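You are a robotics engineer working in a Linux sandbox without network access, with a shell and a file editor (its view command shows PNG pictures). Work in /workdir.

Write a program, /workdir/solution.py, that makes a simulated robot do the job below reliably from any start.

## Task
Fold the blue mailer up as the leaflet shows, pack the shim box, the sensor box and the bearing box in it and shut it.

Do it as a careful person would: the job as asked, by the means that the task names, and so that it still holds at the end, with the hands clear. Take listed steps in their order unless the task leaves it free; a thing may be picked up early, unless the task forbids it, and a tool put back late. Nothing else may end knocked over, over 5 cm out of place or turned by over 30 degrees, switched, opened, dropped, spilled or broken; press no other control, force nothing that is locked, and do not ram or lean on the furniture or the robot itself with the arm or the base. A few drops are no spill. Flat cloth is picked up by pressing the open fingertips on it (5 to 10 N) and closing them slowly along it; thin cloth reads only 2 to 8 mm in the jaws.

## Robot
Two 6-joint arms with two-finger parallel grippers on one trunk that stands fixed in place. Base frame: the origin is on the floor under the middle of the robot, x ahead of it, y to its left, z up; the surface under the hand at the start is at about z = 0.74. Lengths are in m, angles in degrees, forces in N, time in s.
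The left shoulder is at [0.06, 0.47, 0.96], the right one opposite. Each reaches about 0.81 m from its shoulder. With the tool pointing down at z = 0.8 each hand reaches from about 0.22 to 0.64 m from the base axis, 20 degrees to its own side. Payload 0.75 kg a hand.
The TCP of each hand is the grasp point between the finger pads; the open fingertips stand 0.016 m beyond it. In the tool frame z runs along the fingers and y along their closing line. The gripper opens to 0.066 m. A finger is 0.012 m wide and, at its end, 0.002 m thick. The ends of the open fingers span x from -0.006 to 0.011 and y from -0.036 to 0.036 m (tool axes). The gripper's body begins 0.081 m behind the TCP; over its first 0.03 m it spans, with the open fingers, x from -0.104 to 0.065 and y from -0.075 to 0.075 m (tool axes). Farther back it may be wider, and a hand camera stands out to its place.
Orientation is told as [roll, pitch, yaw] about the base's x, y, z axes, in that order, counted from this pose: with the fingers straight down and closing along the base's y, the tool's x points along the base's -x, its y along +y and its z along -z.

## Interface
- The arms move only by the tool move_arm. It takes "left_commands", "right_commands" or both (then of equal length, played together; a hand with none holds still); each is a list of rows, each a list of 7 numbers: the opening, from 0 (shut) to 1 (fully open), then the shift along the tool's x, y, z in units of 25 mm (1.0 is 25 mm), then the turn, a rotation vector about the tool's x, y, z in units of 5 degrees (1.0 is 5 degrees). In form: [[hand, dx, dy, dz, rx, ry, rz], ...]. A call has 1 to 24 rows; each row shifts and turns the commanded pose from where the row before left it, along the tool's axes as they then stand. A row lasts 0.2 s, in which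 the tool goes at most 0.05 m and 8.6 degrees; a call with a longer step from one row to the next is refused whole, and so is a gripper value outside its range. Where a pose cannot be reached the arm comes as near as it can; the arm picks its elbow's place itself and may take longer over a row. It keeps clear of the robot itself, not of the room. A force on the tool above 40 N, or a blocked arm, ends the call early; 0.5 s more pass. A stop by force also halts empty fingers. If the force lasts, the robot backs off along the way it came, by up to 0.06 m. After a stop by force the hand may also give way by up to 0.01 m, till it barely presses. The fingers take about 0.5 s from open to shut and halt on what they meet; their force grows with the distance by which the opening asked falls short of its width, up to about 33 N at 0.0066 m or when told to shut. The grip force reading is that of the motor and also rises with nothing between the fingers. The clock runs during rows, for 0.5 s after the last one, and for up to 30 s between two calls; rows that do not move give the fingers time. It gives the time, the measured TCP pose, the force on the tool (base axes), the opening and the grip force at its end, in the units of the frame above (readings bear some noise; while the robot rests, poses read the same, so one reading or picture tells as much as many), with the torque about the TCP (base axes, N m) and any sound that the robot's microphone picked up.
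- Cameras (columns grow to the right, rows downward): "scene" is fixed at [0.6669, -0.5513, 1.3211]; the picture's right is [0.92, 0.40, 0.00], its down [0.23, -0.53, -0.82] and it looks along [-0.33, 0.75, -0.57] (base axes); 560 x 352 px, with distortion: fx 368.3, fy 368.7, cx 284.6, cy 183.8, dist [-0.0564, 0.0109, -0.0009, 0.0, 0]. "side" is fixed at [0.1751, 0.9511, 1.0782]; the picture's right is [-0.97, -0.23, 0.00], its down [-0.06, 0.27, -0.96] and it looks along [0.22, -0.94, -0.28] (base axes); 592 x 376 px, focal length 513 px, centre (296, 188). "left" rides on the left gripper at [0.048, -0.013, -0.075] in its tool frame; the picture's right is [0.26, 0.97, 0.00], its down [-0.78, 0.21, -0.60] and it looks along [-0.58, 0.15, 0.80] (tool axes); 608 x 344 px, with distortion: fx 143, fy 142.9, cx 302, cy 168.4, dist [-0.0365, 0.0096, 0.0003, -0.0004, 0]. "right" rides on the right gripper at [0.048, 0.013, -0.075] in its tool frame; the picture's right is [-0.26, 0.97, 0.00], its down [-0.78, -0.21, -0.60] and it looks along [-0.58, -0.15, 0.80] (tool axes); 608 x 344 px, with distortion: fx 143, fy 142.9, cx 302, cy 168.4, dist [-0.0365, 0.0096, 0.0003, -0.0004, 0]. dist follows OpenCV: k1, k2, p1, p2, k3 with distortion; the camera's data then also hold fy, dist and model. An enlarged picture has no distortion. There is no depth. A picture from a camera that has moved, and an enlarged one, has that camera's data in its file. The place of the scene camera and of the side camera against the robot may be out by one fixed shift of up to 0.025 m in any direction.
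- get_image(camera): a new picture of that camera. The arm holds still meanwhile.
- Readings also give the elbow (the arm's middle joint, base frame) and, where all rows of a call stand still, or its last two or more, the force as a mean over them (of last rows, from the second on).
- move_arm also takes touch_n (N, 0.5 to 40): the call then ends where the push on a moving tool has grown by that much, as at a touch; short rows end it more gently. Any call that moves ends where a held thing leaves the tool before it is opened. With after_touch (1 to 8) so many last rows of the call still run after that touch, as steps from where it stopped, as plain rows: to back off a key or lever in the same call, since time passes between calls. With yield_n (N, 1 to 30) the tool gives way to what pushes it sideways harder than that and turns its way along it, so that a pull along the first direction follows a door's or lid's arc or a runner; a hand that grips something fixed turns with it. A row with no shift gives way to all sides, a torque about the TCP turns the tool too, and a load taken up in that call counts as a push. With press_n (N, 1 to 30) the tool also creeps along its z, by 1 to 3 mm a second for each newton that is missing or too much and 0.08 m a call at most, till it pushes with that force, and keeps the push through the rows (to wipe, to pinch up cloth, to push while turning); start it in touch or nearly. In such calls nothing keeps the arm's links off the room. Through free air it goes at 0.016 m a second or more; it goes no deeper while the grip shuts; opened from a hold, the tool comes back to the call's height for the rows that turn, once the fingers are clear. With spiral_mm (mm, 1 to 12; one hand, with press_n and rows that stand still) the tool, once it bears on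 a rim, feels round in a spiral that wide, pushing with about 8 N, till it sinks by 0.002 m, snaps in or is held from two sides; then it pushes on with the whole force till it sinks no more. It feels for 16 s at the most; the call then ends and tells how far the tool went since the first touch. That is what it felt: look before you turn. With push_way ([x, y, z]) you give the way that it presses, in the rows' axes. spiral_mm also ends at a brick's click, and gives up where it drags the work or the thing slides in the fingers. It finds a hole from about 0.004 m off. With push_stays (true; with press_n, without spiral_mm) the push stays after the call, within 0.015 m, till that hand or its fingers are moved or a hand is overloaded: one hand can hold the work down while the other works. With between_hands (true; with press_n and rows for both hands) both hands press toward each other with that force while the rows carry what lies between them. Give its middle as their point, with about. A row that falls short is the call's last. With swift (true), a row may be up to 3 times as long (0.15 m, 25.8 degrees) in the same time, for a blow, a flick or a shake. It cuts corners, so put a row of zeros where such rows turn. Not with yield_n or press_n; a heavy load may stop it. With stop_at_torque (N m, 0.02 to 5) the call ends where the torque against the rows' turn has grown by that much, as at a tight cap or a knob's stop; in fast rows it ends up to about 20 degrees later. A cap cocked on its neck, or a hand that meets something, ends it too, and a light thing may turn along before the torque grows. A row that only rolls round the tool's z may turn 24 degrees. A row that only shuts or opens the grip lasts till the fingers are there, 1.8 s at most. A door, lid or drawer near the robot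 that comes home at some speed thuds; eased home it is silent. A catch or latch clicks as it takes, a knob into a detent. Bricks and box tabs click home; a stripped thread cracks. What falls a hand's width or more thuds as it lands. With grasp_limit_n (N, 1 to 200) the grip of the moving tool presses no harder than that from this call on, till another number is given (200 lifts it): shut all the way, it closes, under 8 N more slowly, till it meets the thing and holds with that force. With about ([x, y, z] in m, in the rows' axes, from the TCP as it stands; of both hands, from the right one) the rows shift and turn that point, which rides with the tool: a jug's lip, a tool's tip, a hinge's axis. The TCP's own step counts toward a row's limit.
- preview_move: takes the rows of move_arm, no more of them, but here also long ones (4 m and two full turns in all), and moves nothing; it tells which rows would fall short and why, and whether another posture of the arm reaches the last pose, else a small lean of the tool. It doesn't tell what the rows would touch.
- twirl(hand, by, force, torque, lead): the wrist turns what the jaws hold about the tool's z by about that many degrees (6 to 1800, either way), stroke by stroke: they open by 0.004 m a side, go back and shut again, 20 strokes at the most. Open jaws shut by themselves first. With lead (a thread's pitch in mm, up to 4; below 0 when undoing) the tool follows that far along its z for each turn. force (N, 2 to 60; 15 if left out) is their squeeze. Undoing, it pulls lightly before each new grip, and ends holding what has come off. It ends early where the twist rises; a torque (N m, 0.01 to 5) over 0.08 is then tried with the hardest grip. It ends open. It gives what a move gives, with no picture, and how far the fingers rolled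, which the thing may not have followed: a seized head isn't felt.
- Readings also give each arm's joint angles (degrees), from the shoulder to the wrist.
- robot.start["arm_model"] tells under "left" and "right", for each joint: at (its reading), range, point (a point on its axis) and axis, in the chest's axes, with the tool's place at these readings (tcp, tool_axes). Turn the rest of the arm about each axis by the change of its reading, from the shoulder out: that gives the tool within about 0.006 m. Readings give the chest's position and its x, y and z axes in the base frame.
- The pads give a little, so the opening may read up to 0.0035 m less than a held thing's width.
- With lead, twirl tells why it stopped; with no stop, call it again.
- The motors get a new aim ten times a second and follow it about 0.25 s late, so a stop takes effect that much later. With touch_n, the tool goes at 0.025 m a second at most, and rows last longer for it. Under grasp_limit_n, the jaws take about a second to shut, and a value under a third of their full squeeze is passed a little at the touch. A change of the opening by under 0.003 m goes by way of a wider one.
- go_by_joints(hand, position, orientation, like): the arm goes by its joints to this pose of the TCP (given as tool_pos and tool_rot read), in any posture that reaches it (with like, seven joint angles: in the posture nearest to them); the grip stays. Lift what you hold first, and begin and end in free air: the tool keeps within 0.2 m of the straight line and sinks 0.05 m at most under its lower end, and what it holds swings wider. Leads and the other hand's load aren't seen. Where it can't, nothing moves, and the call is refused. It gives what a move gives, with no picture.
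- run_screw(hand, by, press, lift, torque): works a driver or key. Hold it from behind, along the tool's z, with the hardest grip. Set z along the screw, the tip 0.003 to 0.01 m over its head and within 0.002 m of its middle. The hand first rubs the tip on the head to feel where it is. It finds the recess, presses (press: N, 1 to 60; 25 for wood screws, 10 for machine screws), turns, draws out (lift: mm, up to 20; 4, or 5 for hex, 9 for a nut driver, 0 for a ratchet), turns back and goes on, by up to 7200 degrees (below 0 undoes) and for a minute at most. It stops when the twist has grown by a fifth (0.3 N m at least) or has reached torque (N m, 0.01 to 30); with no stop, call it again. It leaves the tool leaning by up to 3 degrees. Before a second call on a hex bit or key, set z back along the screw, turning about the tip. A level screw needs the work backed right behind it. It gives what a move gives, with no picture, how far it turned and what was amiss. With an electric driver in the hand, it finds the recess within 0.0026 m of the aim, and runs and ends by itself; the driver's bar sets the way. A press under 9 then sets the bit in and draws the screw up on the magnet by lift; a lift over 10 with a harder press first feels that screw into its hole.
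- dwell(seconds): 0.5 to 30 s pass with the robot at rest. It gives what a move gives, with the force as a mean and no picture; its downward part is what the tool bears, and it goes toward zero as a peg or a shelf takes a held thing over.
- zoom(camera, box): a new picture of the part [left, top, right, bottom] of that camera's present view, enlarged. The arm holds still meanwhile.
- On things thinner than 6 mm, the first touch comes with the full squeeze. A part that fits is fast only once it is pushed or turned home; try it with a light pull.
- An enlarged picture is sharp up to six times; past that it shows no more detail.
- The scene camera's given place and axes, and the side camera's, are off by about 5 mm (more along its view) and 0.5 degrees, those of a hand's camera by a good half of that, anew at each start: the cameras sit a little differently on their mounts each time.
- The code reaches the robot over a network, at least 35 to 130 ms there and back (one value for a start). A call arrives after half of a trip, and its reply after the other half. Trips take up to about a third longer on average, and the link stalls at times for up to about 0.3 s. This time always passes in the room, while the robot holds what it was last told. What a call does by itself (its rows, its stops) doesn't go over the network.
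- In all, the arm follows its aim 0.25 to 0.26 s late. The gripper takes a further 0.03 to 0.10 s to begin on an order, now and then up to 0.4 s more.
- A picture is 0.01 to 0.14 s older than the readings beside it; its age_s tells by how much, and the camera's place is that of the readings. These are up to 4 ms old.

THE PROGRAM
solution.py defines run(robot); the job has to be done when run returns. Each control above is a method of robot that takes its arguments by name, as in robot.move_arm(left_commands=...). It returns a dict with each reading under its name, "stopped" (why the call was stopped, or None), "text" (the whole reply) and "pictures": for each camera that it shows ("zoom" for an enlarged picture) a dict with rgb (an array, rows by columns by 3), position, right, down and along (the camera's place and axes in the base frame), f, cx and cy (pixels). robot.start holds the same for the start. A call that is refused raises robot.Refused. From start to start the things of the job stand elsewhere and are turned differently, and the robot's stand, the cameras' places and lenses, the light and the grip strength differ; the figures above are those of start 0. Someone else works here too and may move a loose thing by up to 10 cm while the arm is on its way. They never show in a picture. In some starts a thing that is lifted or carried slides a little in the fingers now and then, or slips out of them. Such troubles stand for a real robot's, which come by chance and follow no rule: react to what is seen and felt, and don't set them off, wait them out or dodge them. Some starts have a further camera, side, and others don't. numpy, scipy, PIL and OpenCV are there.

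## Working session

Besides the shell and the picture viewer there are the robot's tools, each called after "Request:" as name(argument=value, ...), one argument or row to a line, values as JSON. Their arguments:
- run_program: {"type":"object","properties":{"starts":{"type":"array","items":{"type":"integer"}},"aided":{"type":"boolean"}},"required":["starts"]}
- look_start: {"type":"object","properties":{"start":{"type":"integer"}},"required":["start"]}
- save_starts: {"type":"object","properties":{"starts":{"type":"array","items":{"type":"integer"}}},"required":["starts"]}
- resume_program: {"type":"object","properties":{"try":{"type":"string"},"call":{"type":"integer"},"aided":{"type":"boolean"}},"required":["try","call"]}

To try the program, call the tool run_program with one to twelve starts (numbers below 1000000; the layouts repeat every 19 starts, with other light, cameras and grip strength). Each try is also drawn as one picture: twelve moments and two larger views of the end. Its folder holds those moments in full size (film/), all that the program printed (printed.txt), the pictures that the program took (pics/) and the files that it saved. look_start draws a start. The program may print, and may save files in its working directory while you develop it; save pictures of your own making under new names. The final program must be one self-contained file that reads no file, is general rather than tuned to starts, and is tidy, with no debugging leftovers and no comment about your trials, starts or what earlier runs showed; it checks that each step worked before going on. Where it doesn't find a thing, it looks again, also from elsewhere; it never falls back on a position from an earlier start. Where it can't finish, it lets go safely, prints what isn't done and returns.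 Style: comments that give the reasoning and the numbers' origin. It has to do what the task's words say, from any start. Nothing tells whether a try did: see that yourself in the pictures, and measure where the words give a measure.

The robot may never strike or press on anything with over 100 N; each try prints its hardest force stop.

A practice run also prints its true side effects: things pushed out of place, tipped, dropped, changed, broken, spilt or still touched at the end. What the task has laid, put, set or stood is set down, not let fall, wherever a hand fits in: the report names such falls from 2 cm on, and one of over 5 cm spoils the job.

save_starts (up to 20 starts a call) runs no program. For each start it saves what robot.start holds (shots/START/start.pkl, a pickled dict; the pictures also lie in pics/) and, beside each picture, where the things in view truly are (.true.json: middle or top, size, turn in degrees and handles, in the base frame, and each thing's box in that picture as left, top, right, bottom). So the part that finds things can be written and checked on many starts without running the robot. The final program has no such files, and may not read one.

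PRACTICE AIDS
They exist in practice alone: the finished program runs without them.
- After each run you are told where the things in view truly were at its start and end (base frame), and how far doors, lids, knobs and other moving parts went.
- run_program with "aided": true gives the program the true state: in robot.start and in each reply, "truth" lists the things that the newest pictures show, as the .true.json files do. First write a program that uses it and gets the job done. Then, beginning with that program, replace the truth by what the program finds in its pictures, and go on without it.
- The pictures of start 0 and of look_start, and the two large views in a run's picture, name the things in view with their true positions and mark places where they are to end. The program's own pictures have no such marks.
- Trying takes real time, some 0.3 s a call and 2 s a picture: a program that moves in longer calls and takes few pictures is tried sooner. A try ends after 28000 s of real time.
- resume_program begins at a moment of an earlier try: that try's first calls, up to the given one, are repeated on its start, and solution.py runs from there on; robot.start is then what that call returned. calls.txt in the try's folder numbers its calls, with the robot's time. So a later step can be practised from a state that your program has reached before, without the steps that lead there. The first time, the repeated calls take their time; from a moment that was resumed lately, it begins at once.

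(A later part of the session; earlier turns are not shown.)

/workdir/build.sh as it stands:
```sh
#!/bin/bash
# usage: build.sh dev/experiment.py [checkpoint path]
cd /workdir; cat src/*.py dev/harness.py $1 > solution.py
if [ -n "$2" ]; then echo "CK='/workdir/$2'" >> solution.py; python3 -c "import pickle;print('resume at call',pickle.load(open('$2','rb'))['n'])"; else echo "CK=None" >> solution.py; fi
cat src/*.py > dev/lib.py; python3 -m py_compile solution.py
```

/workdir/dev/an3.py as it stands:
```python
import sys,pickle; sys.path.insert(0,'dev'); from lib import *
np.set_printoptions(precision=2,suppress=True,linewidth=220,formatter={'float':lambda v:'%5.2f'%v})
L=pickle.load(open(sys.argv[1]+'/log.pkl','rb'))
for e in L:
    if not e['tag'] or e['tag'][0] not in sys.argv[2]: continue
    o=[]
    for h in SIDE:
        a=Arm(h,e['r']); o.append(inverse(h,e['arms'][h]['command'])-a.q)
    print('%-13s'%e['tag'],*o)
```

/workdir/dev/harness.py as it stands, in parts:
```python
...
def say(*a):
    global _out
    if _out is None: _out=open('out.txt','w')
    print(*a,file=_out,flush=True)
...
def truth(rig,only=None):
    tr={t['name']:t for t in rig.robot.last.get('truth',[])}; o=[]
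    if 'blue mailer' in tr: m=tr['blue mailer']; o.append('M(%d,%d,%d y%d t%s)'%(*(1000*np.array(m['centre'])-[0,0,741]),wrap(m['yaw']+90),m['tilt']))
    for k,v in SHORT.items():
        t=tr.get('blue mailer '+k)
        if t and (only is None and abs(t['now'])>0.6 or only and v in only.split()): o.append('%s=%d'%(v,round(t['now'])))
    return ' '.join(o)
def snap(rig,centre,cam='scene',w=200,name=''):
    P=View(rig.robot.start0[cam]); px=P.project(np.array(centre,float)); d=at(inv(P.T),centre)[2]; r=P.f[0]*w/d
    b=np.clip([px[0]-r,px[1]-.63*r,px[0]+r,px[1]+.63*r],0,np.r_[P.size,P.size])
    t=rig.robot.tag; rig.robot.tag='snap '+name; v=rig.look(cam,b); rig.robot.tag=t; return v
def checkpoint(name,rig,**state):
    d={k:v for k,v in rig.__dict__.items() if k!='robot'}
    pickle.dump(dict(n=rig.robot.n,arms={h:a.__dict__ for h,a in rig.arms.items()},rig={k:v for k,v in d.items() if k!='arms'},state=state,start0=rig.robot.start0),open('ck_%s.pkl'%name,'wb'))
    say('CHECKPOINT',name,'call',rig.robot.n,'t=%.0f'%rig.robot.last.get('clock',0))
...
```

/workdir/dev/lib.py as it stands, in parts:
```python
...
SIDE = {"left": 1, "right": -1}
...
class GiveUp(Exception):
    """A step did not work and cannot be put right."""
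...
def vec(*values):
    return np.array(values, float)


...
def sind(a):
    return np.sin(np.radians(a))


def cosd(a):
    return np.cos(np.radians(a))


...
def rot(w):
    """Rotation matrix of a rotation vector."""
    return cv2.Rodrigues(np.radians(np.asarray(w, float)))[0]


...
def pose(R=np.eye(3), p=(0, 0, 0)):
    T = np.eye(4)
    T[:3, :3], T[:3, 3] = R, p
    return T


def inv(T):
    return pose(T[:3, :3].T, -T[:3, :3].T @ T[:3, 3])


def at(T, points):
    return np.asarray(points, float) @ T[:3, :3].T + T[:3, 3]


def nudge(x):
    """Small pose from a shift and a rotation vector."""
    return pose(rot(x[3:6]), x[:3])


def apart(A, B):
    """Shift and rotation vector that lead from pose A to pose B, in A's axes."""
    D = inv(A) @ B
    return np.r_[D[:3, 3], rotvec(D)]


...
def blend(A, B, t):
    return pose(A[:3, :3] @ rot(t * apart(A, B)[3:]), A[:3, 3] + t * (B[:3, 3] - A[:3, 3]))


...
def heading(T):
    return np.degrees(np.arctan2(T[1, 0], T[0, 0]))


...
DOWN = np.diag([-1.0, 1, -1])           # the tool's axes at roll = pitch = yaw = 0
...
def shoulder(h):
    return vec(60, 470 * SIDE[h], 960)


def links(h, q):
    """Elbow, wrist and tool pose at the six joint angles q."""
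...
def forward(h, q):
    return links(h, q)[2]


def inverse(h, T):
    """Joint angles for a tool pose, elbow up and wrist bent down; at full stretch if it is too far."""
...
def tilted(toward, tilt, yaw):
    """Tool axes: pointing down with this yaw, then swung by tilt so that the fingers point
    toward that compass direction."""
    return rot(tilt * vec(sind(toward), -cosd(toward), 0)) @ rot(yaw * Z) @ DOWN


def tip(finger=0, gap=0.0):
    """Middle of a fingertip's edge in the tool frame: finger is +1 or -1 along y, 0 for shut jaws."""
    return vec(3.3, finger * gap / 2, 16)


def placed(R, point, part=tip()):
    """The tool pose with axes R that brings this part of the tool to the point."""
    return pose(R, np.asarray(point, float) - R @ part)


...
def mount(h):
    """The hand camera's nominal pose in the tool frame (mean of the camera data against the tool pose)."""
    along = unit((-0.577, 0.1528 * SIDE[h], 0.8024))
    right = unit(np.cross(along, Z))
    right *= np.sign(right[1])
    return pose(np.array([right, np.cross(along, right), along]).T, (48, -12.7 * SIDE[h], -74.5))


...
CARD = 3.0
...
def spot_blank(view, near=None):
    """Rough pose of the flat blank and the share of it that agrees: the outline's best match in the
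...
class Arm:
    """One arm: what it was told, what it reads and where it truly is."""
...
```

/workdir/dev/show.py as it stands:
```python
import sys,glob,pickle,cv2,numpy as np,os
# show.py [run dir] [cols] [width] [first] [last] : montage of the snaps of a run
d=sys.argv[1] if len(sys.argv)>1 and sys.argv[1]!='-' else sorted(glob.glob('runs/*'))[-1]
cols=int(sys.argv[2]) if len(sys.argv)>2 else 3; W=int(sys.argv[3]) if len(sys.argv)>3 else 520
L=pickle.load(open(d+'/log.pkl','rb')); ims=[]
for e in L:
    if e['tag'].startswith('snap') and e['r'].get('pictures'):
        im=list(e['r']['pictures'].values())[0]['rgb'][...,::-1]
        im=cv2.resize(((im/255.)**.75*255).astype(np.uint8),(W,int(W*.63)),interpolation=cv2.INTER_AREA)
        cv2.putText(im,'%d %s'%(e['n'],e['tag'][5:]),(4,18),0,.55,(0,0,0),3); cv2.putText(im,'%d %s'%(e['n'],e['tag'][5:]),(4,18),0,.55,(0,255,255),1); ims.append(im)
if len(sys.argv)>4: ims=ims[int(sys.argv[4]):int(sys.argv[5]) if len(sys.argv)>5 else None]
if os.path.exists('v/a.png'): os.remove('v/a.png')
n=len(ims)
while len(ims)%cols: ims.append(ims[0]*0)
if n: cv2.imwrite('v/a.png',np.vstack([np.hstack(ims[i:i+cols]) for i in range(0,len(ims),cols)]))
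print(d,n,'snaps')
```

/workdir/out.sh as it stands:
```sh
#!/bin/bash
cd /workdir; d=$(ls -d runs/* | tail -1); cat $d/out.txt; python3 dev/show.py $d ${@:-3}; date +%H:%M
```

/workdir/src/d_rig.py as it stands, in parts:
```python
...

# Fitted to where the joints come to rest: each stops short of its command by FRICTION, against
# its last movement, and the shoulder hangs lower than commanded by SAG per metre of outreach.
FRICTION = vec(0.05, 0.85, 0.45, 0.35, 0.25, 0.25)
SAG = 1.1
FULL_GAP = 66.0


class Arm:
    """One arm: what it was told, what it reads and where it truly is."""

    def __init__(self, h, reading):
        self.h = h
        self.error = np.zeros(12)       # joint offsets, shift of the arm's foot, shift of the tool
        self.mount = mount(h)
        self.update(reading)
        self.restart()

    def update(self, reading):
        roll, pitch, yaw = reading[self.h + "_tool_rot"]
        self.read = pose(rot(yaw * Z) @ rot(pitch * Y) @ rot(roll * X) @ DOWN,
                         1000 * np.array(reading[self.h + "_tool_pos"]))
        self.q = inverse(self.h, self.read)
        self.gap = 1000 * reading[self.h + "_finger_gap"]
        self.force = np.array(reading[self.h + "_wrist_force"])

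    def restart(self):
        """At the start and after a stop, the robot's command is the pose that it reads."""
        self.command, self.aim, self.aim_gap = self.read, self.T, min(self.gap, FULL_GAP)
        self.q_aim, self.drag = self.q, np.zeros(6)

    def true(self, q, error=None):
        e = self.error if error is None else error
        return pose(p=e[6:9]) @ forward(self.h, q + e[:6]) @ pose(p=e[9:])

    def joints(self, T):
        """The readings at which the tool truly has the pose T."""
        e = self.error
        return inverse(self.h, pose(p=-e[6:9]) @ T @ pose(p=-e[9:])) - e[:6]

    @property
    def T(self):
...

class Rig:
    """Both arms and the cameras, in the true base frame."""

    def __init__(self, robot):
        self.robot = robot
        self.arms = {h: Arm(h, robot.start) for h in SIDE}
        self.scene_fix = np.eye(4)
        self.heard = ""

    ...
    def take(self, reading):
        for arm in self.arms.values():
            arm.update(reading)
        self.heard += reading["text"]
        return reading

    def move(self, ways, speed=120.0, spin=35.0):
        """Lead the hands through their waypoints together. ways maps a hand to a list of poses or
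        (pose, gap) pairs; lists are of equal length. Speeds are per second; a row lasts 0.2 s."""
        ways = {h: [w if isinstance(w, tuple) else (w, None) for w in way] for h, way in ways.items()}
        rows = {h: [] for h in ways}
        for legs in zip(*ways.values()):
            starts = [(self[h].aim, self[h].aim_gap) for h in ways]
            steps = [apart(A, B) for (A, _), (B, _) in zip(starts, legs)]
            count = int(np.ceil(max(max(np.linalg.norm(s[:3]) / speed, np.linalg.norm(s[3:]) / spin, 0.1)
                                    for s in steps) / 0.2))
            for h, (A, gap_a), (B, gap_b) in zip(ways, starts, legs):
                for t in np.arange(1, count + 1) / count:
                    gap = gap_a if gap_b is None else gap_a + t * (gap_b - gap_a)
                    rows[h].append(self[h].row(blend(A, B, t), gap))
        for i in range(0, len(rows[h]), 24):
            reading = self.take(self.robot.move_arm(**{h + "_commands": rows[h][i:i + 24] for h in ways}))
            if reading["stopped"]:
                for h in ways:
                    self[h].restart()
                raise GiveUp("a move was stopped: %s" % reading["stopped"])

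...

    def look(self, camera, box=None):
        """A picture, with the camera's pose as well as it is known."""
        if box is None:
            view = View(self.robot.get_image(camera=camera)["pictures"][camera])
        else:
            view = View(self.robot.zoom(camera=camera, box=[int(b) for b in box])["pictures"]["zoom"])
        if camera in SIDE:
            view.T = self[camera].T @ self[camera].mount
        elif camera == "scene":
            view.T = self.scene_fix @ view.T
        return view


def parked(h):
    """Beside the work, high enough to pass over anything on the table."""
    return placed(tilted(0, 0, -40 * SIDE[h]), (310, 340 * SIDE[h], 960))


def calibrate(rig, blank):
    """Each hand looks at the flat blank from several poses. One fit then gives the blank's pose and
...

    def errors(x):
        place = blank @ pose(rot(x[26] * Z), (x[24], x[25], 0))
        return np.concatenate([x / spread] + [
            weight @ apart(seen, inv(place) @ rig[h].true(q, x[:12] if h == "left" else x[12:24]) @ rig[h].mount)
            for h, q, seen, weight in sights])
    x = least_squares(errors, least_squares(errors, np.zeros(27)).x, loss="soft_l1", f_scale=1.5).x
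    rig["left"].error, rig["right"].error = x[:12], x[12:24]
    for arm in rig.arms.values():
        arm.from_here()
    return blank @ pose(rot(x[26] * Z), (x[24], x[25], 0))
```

Request:
run_program(
  starts=[3,14],
)

```text
start 3: the program ran to its end; ended at 82 s after 51 calls; force stops 0; side effects: none; picture: runs/009_start3/film.png
truly, at the start (base frame, m): blue mailer middle [0.298, 0.039, 0.741], turned -104.0 degrees; shim box middle [0.271, 0.462, 0.748], turned -147.0 degrees; blue mailer inside top [0.301, 0.038, 0.743], turned -104.0 degrees; sensor box middle [0.504, 0.224, 0.748], turned -7.0 degrees; bearing box middle [0.38, -0.288, 0.748], turned 25.0 degrees; blue mailer right back ear middle [0.358, -0.095, 0.741], turned to 0.0 degrees (shut 90.0, open 0.0); blue mailer back wall middle [0.388, 0.016, 0.741], turned to -0.0 degrees (shut 90.0, open 0.0); blue mailer right outer wall middle [0.266, -0.087, 0.741], turned to -0.0 degrees (shut 90.0, open 0.0); blue mailer right wall top middle [0.256, -0.126, 0.741], turned to 0.0 degrees (shut 90.0, open 0.0); blue mailer right lid wing middle [0.449, -0.112, 0.741], turned to 0.0 degrees (shut 90.0, open 0.0); blue mailer lid middle [0.476, -0.006, 0.741], turned to -0.0 degrees (shut 90.0, open 0.0); blue mailer left inner wall middle [0.349, 0.242, 0.741], turned to 0.0 degrees (shut 90.0, open 0.0); blue mailer right inner wall middle [0.246, -0.164, 0.741], turned to 0.0 degrees (shut 90.0, open 0.0); blue mailer right front ear middle [0.18, -0.05, 0.741], turned to -0.0 degrees (shut 90.0, open 0.0); blue mailer left wall top middle [0.339, 0.204, 0.741], turned to 0.0 degrees (shut 90.0, open 0.0); blue mailer front wall middle [0.208, 0.062, 0.741], turned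 to -0.0 degrees (shut 90.0, open 0.0)
truly, at the end (base frame, m): blue mailer middle [0.298, 0.039, 0.741], turned -104.0 degrees; shim box middle [0.271, 0.462, 0.748], turned -147.0 degrees; blue mailer inside top [0.301, 0.038, 0.743], turned -104.0 degrees; sensor box middle [0.504, 0.224, 0.748], turned -7.0 degrees; bearing box middle [0.38, -0.288, 0.748], turned 25.0 degrees; blue mailer right lid wing middle [0.449, -0.112, 0.741], turned to 0.0 degrees (shut 90.0, open 0.0); blue mailer left back ear middle [0.415, 0.128, 0.741], turned to 0.0 degrees (shut 90.0, open 0.0); blue mailer left lid wing middle [0.503, 0.1, 0.741], turned to 0.0 degrees (shut 90.0, open 0.0); blue mailer left inner wall middle [0.349, 0.242, 0.741], turned to 0.0 degrees (shut 90.0, open 0.0); blue mailer left wall top middle [0.339, 0.204, 0.741], turned to 0.0 degrees (shut 90.0, open 0.0); blue mailer left outer wall middle [0.329, 0.165, 0.741], turned to -0.0 degrees (shut 90.0, open 0.0); blue mailer right back ear middle [0.358, -0.095, 0.741], turned to 0.0 degrees (shut 90.0, open 0.0); blue mailer tuck flap middle [0.561, -0.028, 0.741], turned to -0.0 degrees (shut 90.0, open 0.0); blue mailer lid middle [0.476, -0.006, 0.741], turned to -0.0 degrees (shut 90.0, open 0.0); blue mailer back wall middle [0.388, 0.016, 0.741], turned to -0.0 degrees (shut 90.0, open 0.0); blue mailer right inner wall middle [0.246, -0.164, 0.741], turned to 0.0 degrees (shut 90.0, open 0.0)
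truly, parts that move: blue mailer right back ear turns from 90 (shut) to 0 (open) degrees: 0 at the start, 0 to 0 on the way, 0 at the end; blue mailer back wall turns from 90 (shut) to 0 (open) degrees: -0 at the start, -0 to -0 on the way, -0 at the end; blue mailer right outer wall turns from 90 (shut) to 0 (open) degrees: -0 at the start, -0 to -0 on the way, -0 at the end; blue mailer right wall top turns from 90 (shut) to 0 (open) degrees: 0 at the start, 0 to 0 on the way, 0 at the end; blue mailer right lid wing turns from 90 (shut) to 0 (open) degrees: 0 at the start, 0 to 0 on the way, 0 at the end; blue mailer lid turns from 90 (shut) to 0 (open) degrees: -0 at the start, -0 to -0 on the way, -0 at the end; blue mailer left inner wall turns from 90 (shut) to 0 (open) degrees: 0 at the start, 0 to 0 on the way, 0 at the end; blue mailer right inner wall turns from 90 (shut) to 0 (open) degrees: 0 at the start, 0 to 0 on the way, 0 at the end

start 14: the program ran to its end; ended at 81 s after 51 calls; force stops 0; side effects: none; picture: runs/009_start14/film.png
truly, at the start (base frame, m): blue mailer middle [0.338, 0.041, 0.741], turned -99.0 degrees; shim box middle [0.336, 0.375, 0.748], turned -79.0 degrees; blue mailer inside top [0.342, 0.04, 0.743], turned -99.0 degrees; sensor box middle [0.517, 0.32, 0.748], turned -60.0 degrees; bearing box middle [0.523, -0.359, 0.748], turned -116.0 degrees; blue mailer right outer wall middle [0.318, -0.088, 0.741], turned to -0.0 degrees (shut 90.0, open 0.0); blue mailer right wall top middle [0.312, -0.127, 0.741], turned to 0.0 degrees (shut 90.0, open 0.0); blue mailer right inner wall middle [0.306, -0.166, 0.741], turned to 0.0 degrees (shut 90.0, open 0.0); blue mailer right back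 ear middle [0.411, -0.087, 0.741], turned to 0.0 degrees (shut 90.0, open 0.0); blue mailer right front ear middle [0.23, -0.059, 0.741], turned to -0.0 degrees (shut 90.0, open 0.0); blue mailer left inner wall middle [0.37, 0.248, 0.741], turned to 0.0 degrees (shut 90.0, open 0.0); blue mailer left wall top middle [0.364, 0.209, 0.741], turned to 0.0 degrees (shut 90.0, open 0.0); blue mailer back wall middle [0.43, 0.027, 0.741], turned to -0.0 degrees (shut 90.0, open 0.0); blue mailer right lid wing middle [0.503, -0.095, 0.741], turned to 0.0 degrees (shut 90.0, open 0.0); blue mailer left outer wall middle [0.358, 0.169, 0.741], turned to -0.0 degrees (shut 90.0, open 0.0); blue mailer front wall middle [0.246, 0.055, 0.741], turned to -0.0 degrees (shut 90.0, open 0.0)
truly, at the end (base frame, m): blue mailer middle [0.338, 0.041, 0.741], turned -99.0 degrees; shim box middle [0.336, 0.375, 0.748], turned -79.0 degrees; blue mailer inside top [0.342, 0.04, 0.743], turned -99.0 degrees; sensor box middle [0.517, 0.32, 0.748], turned -60.0 degrees; bearing box middle [0.523, -0.359, 0.748], turned -116.0 degrees; blue mailer left back ear middle [0.446, 0.141, 0.741], turned to 0.0 degrees (shut 90.0, open 0.0); blue mailer left inner wall middle [0.37, 0.248, 0.741], turned to 0.0 degrees (shut 90.0, open 0.0); blue mailer left lid wing middle [0.536, 0.121, 0.741], turned to 0.0 degrees (shut 90.0, open 0.0); blue mailer left wall top middle [0.364, 0.209, 0.741], turned to 0.0 degrees (shut 90.0, open 0.0); blue mailer right lid wing middle [0.503, -0.095, 0.741], turned to 0.0 degrees (shut 90.0, open 0.0); blue mailer left outer wall middle [0.358, 0.169, 0.741], turned to -0.0 degrees (shut 90.0, open 0.0); blue mailer right back ear middle [0.411, -0.087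, 0.741], turned to 0.0 degrees (shut 90.0, open 0.0); blue mailer right inner wall middle [0.306, -0.166, 0.741], turned to 0.0 degrees (shut 90.0, open 0.0); blue mailer right wall top middle [0.312, -0.127, 0.741], turned to 0.0 degrees (shut 90.0, open 0.0); blue mailer back wall middle [0.43, 0.027, 0.741], turned to -0.0 degrees (shut 90.0, open 0.0); blue mailer right outer wall middle [0.318, -0.088, 0.741], turned to -0.0 degrees (shut 90.0, open 0.0)
truly, parts that move: blue mailer right outer wall turns from 90 (shut) to 0 (open) degrees: -0 at the start, -0 to -0 on the way, -0 at the end; blue mailer right wall top turns from 90 (shut) to 0 (open) degrees: 0 at the start, 0 to 0 on the way, 0 at the end; blue mailer right inner wall turns from 90 (shut) to 0 (open) degrees: 0 at the start, 0 to 0 on the way, 0 at the end; blue mailer right back ear turns from 90 (shut) to 0 (open) degrees: 0 at the start, 0 to 0 on the way, 0 at the end; blue mailer right front ear turns from 90 (shut) to 0 (open) degrees: -0 at the start, -0 to -0 on the way, -0 at the end; blue mailer left inner wall turns from 90 (shut) to 0 (open) degrees: 0 at the start, 0 to 0 on the way, 0 at the end; blue mailer left wall top turns from 90 (shut) to 0 (open) degrees: 0 at the start, 0 to 0 on the way, 0 at the end; blue mailer back wall turns from 90 (shut) to 0 (open) degrees: -0 at the start, -0 to -0 on the way, -0 at the end
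```

```bash
cd /workdir && python3 dev/an3.py runs/009_start3 012; python3 dev/an3.py runs/009_start14 1
```

```text
0 pre -3.0    [-0.12 -0.60  0.45 -0.12 -0.29 -0.20] [ 0.03 -0.31 -0.03 -1.09  0.40  0.62]
0 up 0.0      [ 0.08  0.49 -0.22  0.23 -0.09  0.03] [ 0.18  0.65 -0.59 -0.66  0.32  0.75]
0 dwell 0.5   [-0.03  0.50 -0.24  0.08 -0.02  0.01] [ 0.16  0.62 -0.53 -0.65  0.29  0.62]
0 dwell 3.0   [-0.02  0.45 -0.10  0.08 -0.10  0.02] [ 0.13  0.52 -0.31 -0.66  0.16  0.68]
0 step 0.5    [ 0.12  0.40 -0.21  0.18  0.07 -0.10] [ 0.21  0.60 -0.73 -0.67  0.62  0.48]
0 step 1.0    [ 0.07  0.48 -0.38  0.38  0.31  0.13] [ 0.15  0.81 -0.96 -0.57  0.78  0.56]
0 step 0.6    [-0.23  0.01  0.19  0.06  0.03 -0.11] [ 0.07  0.41 -0.46 -1.06  0.15  0.64]
0 step 0.2    [-0.06 -0.42  0.41 -0.06 -0.22 -0.12] [-0.26 -0.02 -0.04 -0.79  0.07  0.50]
0 step -0.2   [-0.15 -0.75  0.49 -0.20 -0.33  0.04] [-0.23 -0.35  0.27 -0.68  0.09  0.43]
0 step -0.6   [-0.36 -1.01  0.74  0.12 -0.47 -0.32] [-0.06 -0.45  0.24 -1.00 -0.07  0.54]
0 step -1.0   [-0.21 -0.52  0.45  0.02 -0.29 -0.25] [-0.31 -0.28  0.15 -0.82  0.08  0.14]
0 step -1.5   [-0.21 -0.62  0.54  0.20 -0.42 -0.19] [-0.26 -0.59  0.34 -0.81  0.03  0.26]
0 step -2.0   [-0.08 -0.62  0.51  0.01 -0.20 -0.37] [-0.19 -0.25  0.17 -0.93  0.06  0.37]
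0 step -3.0   [-0.22 -0.88  0.56  0.10 -0.29 -0.63] [-0.18 -0.32  0.35 -0.84 -0.24  0.16]
0 dwell 0.5   [-0.19 -0.84  0.52  0.10 -0.30 -0.50] [-0.18 -0.19  0.23 -0.76 -0.13  0.21]
0 dwell 8.0   [-0.16 -0.75  0.41  0.22 -0.25 -0.56] [-0.15 -0.08  0.03 -0.76 -0.03  0.24]
0 dwell 8.0   [-0.07  0.67 -0.27  2.24  0.13 -1.70] [ 0.06  0.82 -0.60  0.06 -0.52  0.26]
1 pre -3.0    [-0.04 -1.05  0.65  0.57 -0.24 -0.70] [-0.12 -0.62  0.29 -0.69 -0.62  0.36]
1 up 0.0      [ 0.04  0.42 -0.39  0.91  0.52 -0.47] [ 0.16  0.78 -0.76 -0.51  0.09  0.53]
1 dwell 0.5   [ 0.06  0.40 -0.38  0.70  0.48 -0.26] [ 0.16  0.76 -0.69 -0.44  0.07  0.44]
1 dwell 3.0   [ 0.04  0.32 -0.21  0.84  0.46 -0.44] [ 0.15  0.67 -0.53 -0.53  0.02  0.48]
1 step 0.5    [ 0.08  0.30 -0.15  0.85  0.40 -0.60] [ 0.20  0.72 -0.78 -0.51  0.01  0.86]
1 step 1.0    [ 0.28  0.25 -0.12  0.88 -0.04 -0.25] [ 0.32  0.65 -0.60 -0.79 -0.05  0.67]
1 step 0.6    [-0.11 -0.13  0.30  0.47  0.05 -0.63] [-0.04  0.20 -0.08 -0.78 -0.47  0.70]
1 step 0.2    [-0.18 -0.57  0.68  1.61 -0.14 -1.45] [-0.28 -0.17  0.19 -0.88 -0.31  0.37]
1 step -0.2   [-0.00 -0.92  0.62  0.78 -0.18 -0.82] [-0.13 -0.52  0.36 -0.63 -0.60  0.11]
1 step -0.6   [-0.11 -1.22  0.46  0.65 -0.19 -0.48] [-0.15 -0.92  0.41 -0.97 -0.73  0.58]
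1 step -1.0   [ 0.06 -1.08  0.45  0.87 -0.20 -0.63] [-0.24 -0.74  0.31 -0.59 -0.48  0.41]
1 step -1.5   [-0.21 -1.01  0.26  0.44  0.20 -0.64] [-0.14 -0.93  0.66 -0.56 -0.69  0.13]
1 step -2.0   [-0.11 -1.04  0.35  0.45 -0.02 -0.59] [-0.34 -0.74  0.37 -0.64  0.00  0.17]
1 step -3.0   [ 0.10 -0.98  0.31 -0.10 -0.30  0.19] [-0.08 -0.84  0.40 -0.83 -0.55  0.34]
1 dwell 0.5   [ 0.10 -0.96  0.28 -0.12 -0.30  0.22] [-0.09 -0.69  0.25 -0.55 -0.32  0.20]
1 dwell 8.0   [ 0.17 -0.71  0.08 -0.09 -0.29  0.29] [-0.12 -0.54  0.19 -0.20 -0.30 -0.18]
1 dwell 8.0   [-0.00 -1.32  0.49  0.34 -0.49 -0.79] [ 0.09 -0.68  0.19 -0.65 -0.26 -0.04]
2 pre -3.0    [ 0.11 -1.14  0.62 -0.11 -0.73  0.22] [-0.14 -0.85  0.49 -0.97 -0.42  0.61]
2 up 0.0      [ 0.02  0.22 -0.27  0.68 -0.31 -0.42] [ 0.34  0.61 -0.62 -0.90  0.32  0.86]
2 dwell 0.5   [-0.04  0.15 -0.15  0.40 -0.38 -0.18] [ 0.34  0.61 -0.57 -0.92  0.28  0.87]
2 dwell 3.0   [ 0.01  0.11 -0.07  0.21 -0.36 -0.02] [ 0.31  0.56 -0.46 -0.92  0.20  0.85]
2 step 0.5    [ 0.00  0.28 -0.45  0.92  0.01 -0.71] [ 0.11  0.47 -0.44 -0.50  0.09  0.25]
2 step 1.0    [ 0.22  0.28 -0.35  0.19  0.07  0.13] [ 0.30  0.49 -0.55 -1.14  0.34  0.98]
2 step 0.6    [-0.19 -0.15  0.15  0.47 -0.56 -0.54] [-0.13  0.12 -0.13 -0.22 -0.02 -0.29]
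2 step 0.2    [-0.08 -0.56  0.38  0.15 -0.26 -0.16] [-0.20 -0.29  0.25 -0.63 -0.13  0.36]
2 step -0.2   [-0.12 -0.96  0.73  0.02 -0.63 -0.11] [-0.18 -0.71  0.08 -0.74  0.20  0.21]
2 step -0.6   [-0.17 -1.30  0.42  0.51 -0.34 -0.50] [-0.00 -0.74  0.17 -1.11 -0.11  0.63]
2 step -1.0   [-0.15 -1.31  0.40  0.38 -0.34 -0.71] [-0.27 -0.80  0.17 -0.60  0.04  0.10]
2 step -1.5   [-0.06 -1.16  0.44 -0.12 -0.42  0.11] [-0.20 -0.90  0.45 -0.95 -0.41  0.23]
2 step -2.0   [-0.16 -1.22  0.43  0.17 -0.31 -0.27] [-0.03 -0.89  0.41 -1.05 -0.23  0.38]
2 step -3.0   [-0.25 -1.16  0.48  0.44 -0.59 -0.68] [-0.22 -0.77  0.32 -0.60 -0.19  0.34]
2 dwell 0.5   [-0.28 -1.13  0.39  0.60 -0.46 -0.86] [-0.16 -0.77  0.34 -0.84 -0.26  0.69]
2 dwell 8.0   [-0.22 -0.96  0.33  0.52 -0.45 -0.62] [-0.19 -0.60  0.12 -0.70 -0.14  0.53]
1 pre -3.0    [-0.13 -1.03  0.49  0.24 -0.37 -0.46] [-0.17 -1.02  0.75  0.08 -0.52 -0.53]
1 up 0.0      [-0.03  0.54 -0.43  1.06  0.41 -0.54] [ 0.06  0.69 -0.50 -0.05 -0.00  0.26]
1 dwell 0.5   [-0.01  0.52 -0.42  0.85  0.37 -0.33] [ 0.05  0.67 -0.43  0.02 -0.02  0.17]
1 dwell 3.0   [-0.01  0.47 -0.26  1.03  0.32 -0.55] [ 0.06  0.57 -0.27 -0.05 -0.08  0.07]
1 step 0.5    [ 0.14  0.43 -0.25  0.96  0.22 -0.51] [ 0.02  0.57 -0.35 -0.08 -0.05  0.30]
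1 step 1.0    [ 0.14  0.29 -0.15  0.85  0.10 -0.55] [ 0.03  0.55 -0.40 -0.02  0.19  0.37]
1 step 0.6    [-0.09 -0.11  0.25  0.41 -0.26 -0.66] [-0.18  0.14  0.03  0.09 -0.40 -0.17]
1 step 0.2    [-0.12 -0.47  0.59  0.27 -0.29 -0.54] [-0.24 -0.26  0.43  0.16 -0.33 -0.48]
1 step -0.2   [-0.00 -0.88  0.85  0.47 -0.49 -0.60] [-0.09 -0.66  0.59  0.02 -0.43 -0.48]
1 step -0.6   [-0.03 -1.12  0.57  0.54 -0.26 -0.44] [-0.12 -0.96  0.48 -0.58 -0.63  0.17]
1 step -1.0   [-0.10 -1.12  0.62  0.52 -0.28 -0.65] [-0.03 -0.92  0.37 -0.67 -0.27  0.53]
1 step -1.5   [-0.16 -1.00  0.59  0.45 -0.10 -0.89] [-0.03 -1.09  0.64 -0.40 -0.68  0.09]
1 step -2.0   [-0.09 -0.98  0.34 -0.25 -0.20  0.03] [-0.38 -0.79  0.23 -0.38 -0.04 -0.19]
1 step -3.0   [-0.03 -0.80  0.29  0.30 -0.12 -0.35] [-0.14 -0.93  0.43 -0.39 -0.30 -0.02]
1 dwell 0.5   [-0.06 -0.75  0.26  0.53 -0.01 -0.67] [-0.14 -0.91  0.40 -0.41 -0.29  0.01]
1 dwell 8.0   [ 0.01 -0.60  0.05  0.14  0.01 -0.17] [-0.12 -0.65  0.16 -0.46 -0.18  0.04]
1 dwell 8.0   [ 0.09 -1.19  0.33  0.16 -0.15 -0.55] [ 0.03 -1.14  0.46 -0.38 -0.27 -0.26]
```

```bash
cd /workdir && cat > dev/an3b.py <<'EOF'
import sys,pickle; sys.path.insert(0,'dev'); from lib import *
np.set_printoptions(precision=2,suppress=True,linewidth=220,formatter={'float':lambda v:'%5.2f'%v})
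L=pickle.load(open(sys.argv[1]+'/log.pkl','rb'))
print({k:v for k,v in L[5]['r'].items() if k.startswith('left')})
for e in L:
    if not e['tag'] or e['tag'][0] not in sys.argv[2]: continue
    h='left'; a=Arm(h,e['r']); qj=np.delete(e['r'][h+'_joint angles'],2); C=e['arms'][h]['command']
    print('%-13s'%e['tag'],inverse(h,C)-qj, a.q-qj, (a.read-forward(h,qj))[:3,3],(C-a.read)[:3,3])
EOF
python3 dev/an3b.py runs/009_start3 1
```

```text
{'left_tool_pos': [0.329, 0.3267, 0.8721], 'left_tool_rot': [-0.3, 0.9, -40.0], 'left_wrist_force': [-4.5, 2.8, -1.0], 'left_wrist_torque': [-0.01, -0.2, -0.09], 'left_finger_gap': 0.0661, 'left_grip_force': 0.1, 'left_joint angles': [28.0, 2.5, 0.0, 125.7, 0.1, 52.8, -12.2], 'left_elbow': [0.124, 0.436, 1.257], "left joints allow a turn about the tool's z of": [160.0, -180.0]}
1 pre -3.0    [-0.06 -0.96  0.62  0.51 -0.33 -0.66] [-0.02  0.09 -0.03 -0.05 -0.09  0.05] [ 0.39  0.29 -0.62] [-0.66  1.13  5.33]
1 up 0.0      [ 0.04  0.44 -0.38  0.91  0.47 -0.46] [-0.00  0.02  0.01  0.00 -0.05  0.02] [ 0.10  0.15 -0.22] [-0.13 -2.88 -0.21]
1 dwell 0.5   [ 0.04  0.44 -0.38  0.91  0.47 -0.46] [-0.02  0.04  0.01  0.22 -0.02 -0.19] [ 0.20 -0.05 -0.12] [-0.23 -2.68 -0.31]
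1 dwell 3.0   [ 0.04  0.34 -0.28  0.91  0.37 -0.46] [-0.00  0.02 -0.06  0.07 -0.09 -0.01] [ 0.66 -0.18  0.23] [-0.73 -2.18 -0.41]
1 step 0.5    [ 0.04  0.34 -0.18  0.81  0.37 -0.56] [-0.05  0.04 -0.03 -0.04 -0.03  0.04] [ 0.44  0.28 -0.22] [-1.09 -2.15 -0.58]
1 step 1.0    [ 0.34  0.24 -0.18  0.81 -0.13 -0.16] [ 0.05 -0.01 -0.06 -0.07 -0.09  0.09] [ 0.25 -0.36  0.26] [-0.91 -2.80 -0.44]
1 step 0.6    [-0.06 -0.16  0.22  0.41 -0.03 -0.46] [ 0.05 -0.03 -0.08 -0.06 -0.08  0.17] [ 0.39 -0.46  0.57] [-0.61  1.00 -0.01]
1 step 0.2    [-0.16 -0.56  0.62  1.61 -0.23 -1.46] [ 0.02  0.01 -0.06  0.01 -0.10 -0.00] [ 0.50 -0.24  0.21] [-0.34  1.11  2.72]
1 step -0.2   [ 0.04 -0.86  0.62  0.91 -0.23 -0.86] [ 0.04  0.06  0.00  0.14 -0.05 -0.03] [-0.11 -0.25 -0.40] [-0.82  0.53  4.96]
1 step -0.6   [-0.06 -1.26  0.42  0.61 -0.23 -0.46] [ 0.04 -0.04 -0.04 -0.03 -0.04  0.03] [ 0.14 -0.34  0.45] [ 1.06  0.37  8.01]
1 step -1.0   [ 0.14 -1.06  0.42  0.81 -0.33 -0.56] [ 0.08  0.02 -0.02 -0.06 -0.13  0.08] [ 0.02 -0.32 -0.16] [ 0.09 -0.68  7.16]
1 step -1.5   [-0.16 -0.96  0.22  0.41  0.07 -0.66] [ 0.05  0.05 -0.04 -0.02 -0.13 -0.01] [ 0.26 -0.19 -0.26] [ 0.96  0.35  7.16]
1 step -2.0   [-0.06 -1.06  0.32  0.31 -0.03 -0.26] [ 0.05 -0.02 -0.03 -0.14 -0.01  0.33] [-0.13 -0.20  0.13] [ 0.65  0.29  6.87]
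1 step -3.0   [ 0.14 -0.96  0.32 -0.09 -0.33  0.24] [ 0.04  0.02  0.01  0.01 -0.03  0.06] [-0.22 -0.16 -0.22] [ 0.24  0.03  5.93]
1 dwell 0.5   [ 0.14 -0.96  0.22 -0.09 -0.33  0.24] [ 0.04  0.00 -0.06  0.03 -0.04  0.03] [ 0.24 -0.41  0.30] [ 0.34 -0.07  5.93]
1 dwell 8.0   [ 0.14 -0.76  0.12 -0.09 -0.33  0.34] [-0.03 -0.05  0.04  0.00 -0.04  0.06] [ 0.17  0.35  0.15] [ 0.64 -0.97  5.03]
1 dwell 8.0   [-0.01 -1.22  0.45  0.42 -0.48 -0.76] [-0.01  0.10 -0.05  0.09  0.01  0.04] [ 0.01 -0.10 -0.62] [-0.24 -0.97  9.00]
```

```bash
cd /workdir && python3 - <<'EOF'
s=open('src/d_rig.py').read()
a=s.index("# Fitted to where"); b=s.index("class Rig:")
s=s[:a]+'''# Fitted to where the joints come to rest: each stops short of its command by FRICTION, against
# its last movement, and the shoulder hangs lower than commanded by SAG per metre of outreach.
# STIFFNESS (N m per radian) is the slope of the force reading against each joint's lag.
FRICTION = vec(0.13, 0.72, 0.45, 0.15, 0.25, 0.2)
SAG = 0.8
STIFFNESS = vec(80, 150, 150, 25, 100, 10)
FULL_GAP = 66.0


class Arm:
    """One arm: what it was told, what it reads and where it truly is."""

    def __init__(self, h, reading):
        self.h = h
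        self.error = np.zeros(12)       # joint offsets, shift of the arm's foot, shift of the tool
        self.mount = mount(h)
        self.update(reading)
        self.restart()

    def update(self, reading):
        roll, pitch, yaw = reading[self.h + "_tool_rot"]
        self.read = pose(rot(yaw * Z) @ rot(pitch * Y) @ rot(roll * X) @ DOWN,
                         1000 * np.array(reading[self.h + "_tool_pos"]))
        self.q = inverse(self.h, self.read)
        self.gap = 1000 * reading[self.h + "_finger_gap"]
        self.force = np.array(reading[self.h + "_wrist_force"])

    def restart(self):
        """At the start and after a stop, the robot's command is the pose that it reads."""
        self.command, self.aim, self.aim_gap = self.read, self.T, min(self.gap, FULL_GAP)
        self.q_aim, self.drag, self.bias, self.push = self.q, np.zeros(6), np.zeros(6), np.zeros(3)

    def true(self, q, error=None):
        e = self.error if error is None else error
        return pose(p=e[6:9]) @ forward(self.h, q + e[:6]) @ pose(p=e[9:])

    def joints(self, T):
        """The readings at which the tool truly has the pose T."""
        e = self.error
        return inverse(self.h, pose(p=-e[6:9]) @ T @ pose(p=-e[9:])) - e[:6]

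    @property
    def T(self):
        return self.true(self.q)

    def lead(self, q):
        """How far the joints' commands must lie from q to hold the arm there with its push."""
        outreach = np.linalg.norm((links(self.h, q)[1] - shoulder(self.h))[:2])
        lead = self.bias + FRICTION * self.drag - SAG * outreach / 1000 * np.eye(6)[1]
        if self.push.any():
            work = [self.push @ (at(forward(self.h, q + 0.01 * e), tip()) - at(forward(self.h, q), tip()))
                    for e in np.eye(6)]
            lead = lead + np.degrees(np.array(work) / 1000 / np.radians(0.01) / STIFFNESS)
        return lead

    def learn(self, share=0.6):
        """In free air, what is left between aim and reading is an error of the lead."""
        self.bias = np.clip(self.bias + share * np.clip(self.q_aim - self.q, -1, 1), -2.5, 2.5)

    def from_here(self):
        """Plan on from where the tool is, not from where it was meant to be."""
        self.aim, self.q_aim = self.T, self.q

    def row(self, T, gap):
        """The row of move_arm that aims the tool at T, leading each joint by its friction."""
        q = self.joints(T)
        self.drag = np.clip(self.drag + (q - self.q_aim) / 0.1, -1, 1)
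        step = apart(self.command, forward(self.h, q + self.lead(q)))
        step /= max(1, np.linalg.norm(step[:3]) / 49, np.linalg.norm(step[3:]) / 8.5)
        self.command = self.command @ nudge(step)
        self.aim, self.q_aim, self.aim_gap = T, q, gap
        return [float(np.clip(gap / FULL_GAP, 0, 1))] + (step / vec(25, 25, 25, 5, 5, 5)).tolist()


'''+s[b:]
a=s.index("    def move(self"); b=s.index("    def look(self")
s=s[:a]+'''    def move(self, ways, speed=120.0, spin=35.0, free=True):
        """Lead the hands through their waypoints together. ways maps a hand to a list of poses or
        (pose, gap) pairs; lists are of equal length. Speeds are per second; a row lasts 0.2 s.
        free tells that the hands end on nothing firmer than a flap."""
        ways = {h: [w if isinstance(w, tuple) else (w, None) for w in way] for h, way in ways.items()}
        rows = {h: [] for h in ways}
        for legs in zip(*ways.values()):
            starts = [(self[h].aim, self[h].aim_gap) for h in ways]
            steps = [apart(A, B) for (A, _), (B, _) in zip(starts, legs)]
            count = int(np.ceil(max(max(np.linalg.norm(s[:3]) / speed, np.linalg.norm(s[3:]) / spin, 0.1)
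                                    for s in steps) / 0.2))
            for h, (A, gap_a), (B, gap_b) in zip(ways, starts, legs):
                for t in np.arange(1, count + 1) / count:
                    gap = gap_a if gap_b is None else gap_a + t * (gap_b - gap_a)
                    rows[h].append(self[h].row(blend(A, B, t), gap))
        for i in range(0, len(rows[h]), 24):
            reading = self.take(self.robot.move_arm(**{h + "_commands": rows[h][i:i + 24] for h in ways}))
            if reading["stopped"]:
                for h in ways:
                    self[h].restart()
                raise GiveUp("a move was stopped: %s" % reading["stopped"])
        for h in ways:
            if free and not self[h].push.any():
                self[h].learn()

    def settle(self, *hands, within=0.8):
        """In free air: correct what friction has left between the tools and their aims."""
        for _ in range(3):
            off = [h for h in hands if np.linalg.norm(apart(self[h].T, self[h].aim)[:3]) > within]
            if off:
                self.move({h: [self[h].aim] for h in off})

    def hold(self, h, T, newtons=8.0):
        """Come down from just above T until the fingertips rest on the card, and keep it down. The
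        push is given to the joints as torques: a command straight down would drag the card along."""
        arm = self[h]
        self.move({h: [pose(p=6 * Z) @ T]}, 60)
        self.settle(h)
        self.move({h: [pose(p=-1.5 * Z) @ T]}, 20, free=False)
        arm.from_here()
        arm.drag, arm.push = np.zeros(6), -newtons * Z
        self.move({h: [arm.aim] * 2})

    def let_up(self, h, by=25.0):
        """End a hold and rise straight up."""
        arm = self[h]
        arm.from_here()
        arm.push = np.zeros(3)
        self.move({h: [arm.aim, pose(p=by * Z) @ arm.aim]}, 80)

'''+s[b:]
s=s.replace('''    for arm in rig.arms.values():
        arm.from_here()
    return blank''','''    for arm in rig.arms.values():
        arm.aim = arm.true(arm.q_aim)
    return blank''')
open('src/d_rig.py','w').write(s)
EOF
cat > dev/x4.py <<'EOF'
def experiment(rig,blank=None):
    if blank is None:
        rig.move({h:[parked(h)] for h in SIDE},200,40)
        v=rig.look('scene'); blank,score=spot_blank(v)
        blank=calibrate(rig,blank); say(blank[:2,3],heading(blank),truth(rig))
        checkpoint('cal',rig,blank=blank)
    B=blank[:3,:3]
    R=B@tilted(80,30,90); P=at(blank,(0,-60,CARD))
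    rig.move({'right':[(placed(R,P+30*Z),66)]}); rig.hold('right',placed(R,P)); say('hold',at(inv(blank)@rig['right'].T,tip()),rig['right'].force)
    h='left'; a=rig[h]; R=B@tilted(-90,30,0); part=tip(1,66)
    def rep(t,only=None): say(t,at(inv(blank)@a.T,part),at(inv(blank)@rig['right'].T,tip()),truth(rig,only))
    def to(x,y,z): return placed(R,at(blank,(x,y,z)),part)
    def arc(x,y0,r,a0,a1): return [to(x,y0+r*cosd(t)+2*sind(t),1.5+r*sind(t)-2*cosd(t)) for t in np.linspace(a0,a1,int(abs(a1-a0)/10)+2)]
    def lift(x,y):
        rig.move({h:[to(x,y+4,40),to(x,y+4,8)]}); rig.settle(h); rep('above')
        rig.move({h:[to(x,y+4,0)]},20,free=False); rep('down')
        rig.move({h:[to(x,y-6,0)]},20,free=False); rep('in')
        rig.move({h:[to(x,y-6,6),to(x,y-9,14)]},20,free=False); rep('up')
    lift(88,142.5)
    snap(rig,at(blank,(60,120,30)),'side',120)
    last=25
    for ang in (45,70,90,110,130,150):
        rig.move({h:arc(88,90,42,last,ang)},60); rep('ear to %d'%ang,'Lbe')
        last=max(15,ang-70); rig.move({h:arc(88,90,42,ang,last)},60); rep('  free','Lbe')
        if ang in (90,130):
            for t in (3,10): rig.take(rig.robot.dwell(seconds=t)); rep('  +%ds'%t,'Lbe')
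    snap(rig,at(blank,(60,120,30)),'side',120)
    rig.move({h:[to(88,170,90),to(0,256,60)]})
    lift(0,245)
    rig.move({h:[to(0,225,30),to(0,200,32),to(0,165,28)]},40); rep('side')
    snap(rig,at(blank,(0,120,30)),'side',150)
    last=25
    for ang in (60,90,110,130):
        rig.move({h:arc(0,93,62,last,ang)},60); rep('side to %d'%ang)
        last=max(15,ang-70); rig.move({h:arc(0,93,62,ang,last)},60); rep('  free')
    snap(rig,at(blank,(0,120,30)),'side',150)
    for t in (10,30): rig.take(rig.robot.dwell(seconds=t)); rep('  +%ds'%t)
EOF
./build.sh dev/x4.py
```

```text
(no output)
```

Request:
run_program(
  starts=[3],
  aided=true,
)

```text
start 3: the program ran to its end; ended at 182 s after 81 calls; force stops 0; side effects: spares box is still touched; picture: runs/010_start3/film.png
truly, at the start (base frame, m): blue mailer middle [0.298, 0.039, 0.741], turned -104.0 degrees; shim box middle [0.271, 0.462, 0.748], turned -147.0 degrees; blue mailer inside top [0.301, 0.038, 0.743], turned -104.0 degrees; sensor box middle [0.504, 0.224, 0.748], turned -7.0 degrees; bearing box middle [0.38, -0.288, 0.748], turned 25.0 degrees; blue mailer right back ear middle [0.358, -0.095, 0.741], turned to 0.0 degrees (shut 90.0, open 0.0); blue mailer back wall middle [0.388, 0.016, 0.741], turned to -0.0 degrees (shut 90.0, open 0.0); blue mailer right outer wall middle [0.266, -0.087, 0.741], turned to -0.0 degrees (shut 90.0, open 0.0); blue mailer right wall top middle [0.256, -0.126, 0.741], turned to 0.0 degrees (shut 90.0, open 0.0); blue mailer right lid wing middle [0.449, -0.112, 0.741], turned to 0.0 degrees (shut 90.0, open 0.0); blue mailer lid middle [0.476, -0.006, 0.741], turned to -0.0 degrees (shut 90.0, open 0.0); blue mailer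 left inner wall middle [0.349, 0.242, 0.741], turned to 0.0 degrees (shut 90.0, open 0.0); blue mailer right inner wall middle [0.246, -0.164, 0.741], turned to 0.0 degrees (shut 90.0, open 0.0); blue mailer right front ear middle [0.18, -0.05, 0.741], turned to -0.0 degrees (shut 90.0, open 0.0); blue mailer left wall top middle [0.339, 0.204, 0.741], turned to 0.0 degrees (shut 90.0, open 0.0); blue mailer front wall middle [0.208, 0.062, 0.741], turned to -0.0 degrees (shut 90.0, open 0.0)
truly, at the end (base frame, m): blue mailer middle [0.299, 0.039, 0.741], turned -105.0 degrees; shim box middle [0.271, 0.462, 0.748], turned -147.0 degrees; blue mailer inside top [0.302, 0.038, 0.743], turned -105.0 degrees; sensor box middle [0.504, 0.224, 0.748], turned -7.0 degrees; bearing box middle [0.38, -0.288, 0.748], turned 25.0 degrees; blue mailer right outer wall middle [0.266, -0.087, 0.742], turned to 0.0 degrees (shut 90.0, open 0.0); blue mailer left outer wall middle [0.331, 0.165, 0.742], turned to -0.0 degrees (shut 90.0, open 0.0); blue mailer left wall top middle [0.341, 0.204, 0.742], turned to -0.0 degrees (shut 90.0, open 0.0); blue mailer right back ear middle [0.358, -0.095, 0.741], turned to 0.0 degrees (shut 90.0, open 0.0); blue mailer right front ear middle [0.181, -0.049, 0.742], turned to 0.0 degrees (shut 90.0, open 0.0); blue mailer right wall top middle [0.256, -0.125, 0.742], turned to -0.0 degrees (shut 90.0, open 0.0); blue mailer front wall middle [0.209, 0.063, 0.742], turned to 0.0 degrees (shut 90.0, open 0.0); blue mailer back wall middle [0.389, 0.016, 0.742], turned to -0.0 degrees (shut 90.0, open 0.0); blue mailer left back ear middle [0.416, 0.128, 0.742], turned to 0.6 degrees (shut 90.0, open 0.0); blue mailer left front ear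 middle [0.239, 0.174, 0.742], turned to -0.0 degrees (shut 90.0, open 0.0); blue mailer left inner wall middle [0.351, 0.242, 0.742], turned to -0.0 degrees (shut 90.0, open 0.0)
truly, parts that move: blue mailer right back ear turns from 90 (shut) to 0 (open) degrees: 0 at the start, 0 to 0 on the way, 0 at the end; blue mailer back wall turns from 90 (shut) to 0 (open) degrees: -0 at the start, -0 to -0 on the way, -0 at the end; blue mailer right outer wall turns from 90 (shut) to 0 (open) degrees: -0 at the start, -0 to -0 on the way, 0 at the end; blue mailer right wall top turns from 90 (shut) to 0 (open) degrees: 0 at the start, 0 to 0 on the way, -0 at the end; blue mailer right lid wing turns from 90 (shut) to 0 (open) degrees: 0 at the start, 0 to 0 on the way, 0 at the end; blue mailer lid turns from 90 (shut) to 0 (open) degrees: -0 at the start, -0 to -0 on the way, -0 at the end; blue mailer left inner wall turns from 90 (shut) to 0 (open) degrees: 0 at the start, 0 to 0 on the way, -0 at the end; blue mailer right inner wall turns from 90 (shut) to 0 (open) degrees: 0 at the start, 0 to 0 on the way, -0 at the end
```

```bash
cd /workdir && ./out.sh 2
```

```text
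[295.   40.2] -13.70417954847798 M(298,39,0 y-14 t0)
CHECKPOINT cal call 28 t=34
hold [  1.  -56.2   7.9] [ 2.7  4.3 12.8]
above [ 87.6 146.    6.7] [  1.  -56.4   7.9] M(298,40,0 y-14 t0)
down [ 89.4 145.    2.6] [  1.1 -56.5   7.9] M(298,40,0 y-14 t0)
in [ 92.9 142.3   3.7] [  1.1 -56.6   7.8] M(299,40,0 y-14 t0)
up [ 90.  134.8  15.3] [  1.2 -56.5   7.9] M(299,40,0 y-15 t0) Lbe=1
ear to 45 [ 90.3 121.8  30.7] [  1.2 -56.6   7.9] M(299,40,0 y-15 t0) Lbe=1
  free [ 88.4 130.7  12. ] [  1.2 -56.6   7.9] M(299,40,0 y-15 t0) Lbe=1
ear to 70 [ 87.3 106.6  39.7] [  1.2 -56.6   7.9] M(299,40,0 y-15 t0) Lbe=1
  free [ 89.  131.3  11.7] [  1.2 -56.6   7.8] M(299,40,0 y-15 t0) Lbe=1
ear to 90 [87.1 92.3 44.4] [  1.2 -56.6   7.8] M(299,40,0 y-15 t0) Lbe=1
  free [ 88.2 130.9  13.7] [  1.2 -56.6   7.8] M(299,40,0 y-15 t0) Lbe=1
  +3s [ 87.1 131.4  12.4] [  1.2 -56.7   7.8] M(299,40,0 y-15 t0) Lbe=1
  +10s [ 86.3 131.9  11. ] [  1.2 -56.8   7.8] M(299,40,0 y-15 t0) Lbe=1
ear to 110 [89.7 77.5 42.1] [  1.2 -56.8   7.8] M(299,40,0 y-15 t0) Lbe=1
  free [ 87.5 123.   27.1] [  1.3 -56.9   7.8] M(299,40,0 y-15 t0) Lbe=1
ear to 130 [88.4 65.5 34.2] [  1.3 -56.9   7.8] M(299,40,0 y-15 t0) Lbe=1
  free [ 86.1 113.4  32.6] [  1.3 -56.9   7.7] M(299,40,0 y-15 t0) Lbe=1
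  +3s [ 85.9 113.6  32.8] [  1.3 -56.9   7.7] M(299,40,0 y-15 t0) Lbe=1
  +10s [ 86.2 113.6  34. ] [  1.3 -57.    7.7] M(299,39,0 y-15 t0) Lbe=1
ear to 150 [89.1 53.4 28.2] [  1.3 -57.    7.7] M(299,39,0 y-15 t0) Lbe=1
  free [86.4 99.  40.2] [  1.3 -57.    7.7] M(299,39,0 y-15 t0) Lbe=1
above [ -1.8 249.3   6.3] [  1.3 -57.1   7.7] M(299,39,0 y-15 t0)
down [  1.8 248.4   2.5] [  1.3 -57.1   7.7] M(299,39,0 y-15 t0) Lbe=1
in [  6.8 244.4   2.6] [  1.3 -57.1   7.7] M(299,39,0 y-15 t0) Lbe=1
up [  5.9 236.2  19. ] [  1.3 -57.1   7.7] M(299,39,0 y-15 t0) Lbe=1
side [  5.1 164.5  31.5] [  1.3 -57.1   7.7] M(299,39,0 y-15 t0) Lbe=1
side to 60 [  1.4 125.   56. ] [  1.3 -57.1   7.7] M(299,39,0 y-15 t0) Lbe=1
  free [ -0.2 155.1  15.8] [  1.3 -57.1   7.7] M(299,39,0 y-15 t0) Lbe=1
side to 90 [-1.1 94.5 62.8] [  1.5 -57.2   7.6] M(299,39,0 y-15 t0) Lbe=1
  free [  0.3 152.7  21.2] [  1.5 -57.2   7.6] M(299,39,0 y-15 t0) Lbe=1
side to 110 [ 1.4 72.4 59.7] [  1.5 -57.2   7.6] M(299,39,0 y-15 t0) Lbe=1
  free [ -0.  142.3  40.4] [  1.5 -57.2   7.6] M(299,39,0 y-15 t0) Lbe=1
side to 130 [-0.3 55.6 49.1] [  1.5 -57.2   7.6] M(299,39,0 y-15 t0) Lbe=1
  free [ -1.  126.6  53.2] [  1.5 -57.2   7.6] M(299,39,0 y-15 t0) Lbe=1
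  +10s [ -1.5 127.4  53. ] [  1.5 -57.3   7.6] M(299,39,0 y-15 t0) Lbe=1
  +30s [ -1.4 127.7  53.2] [  1.5 -57.4   7.6] M(299,39,0 y-15 t0)
runs/010_start3 4 snaps
05:27
```

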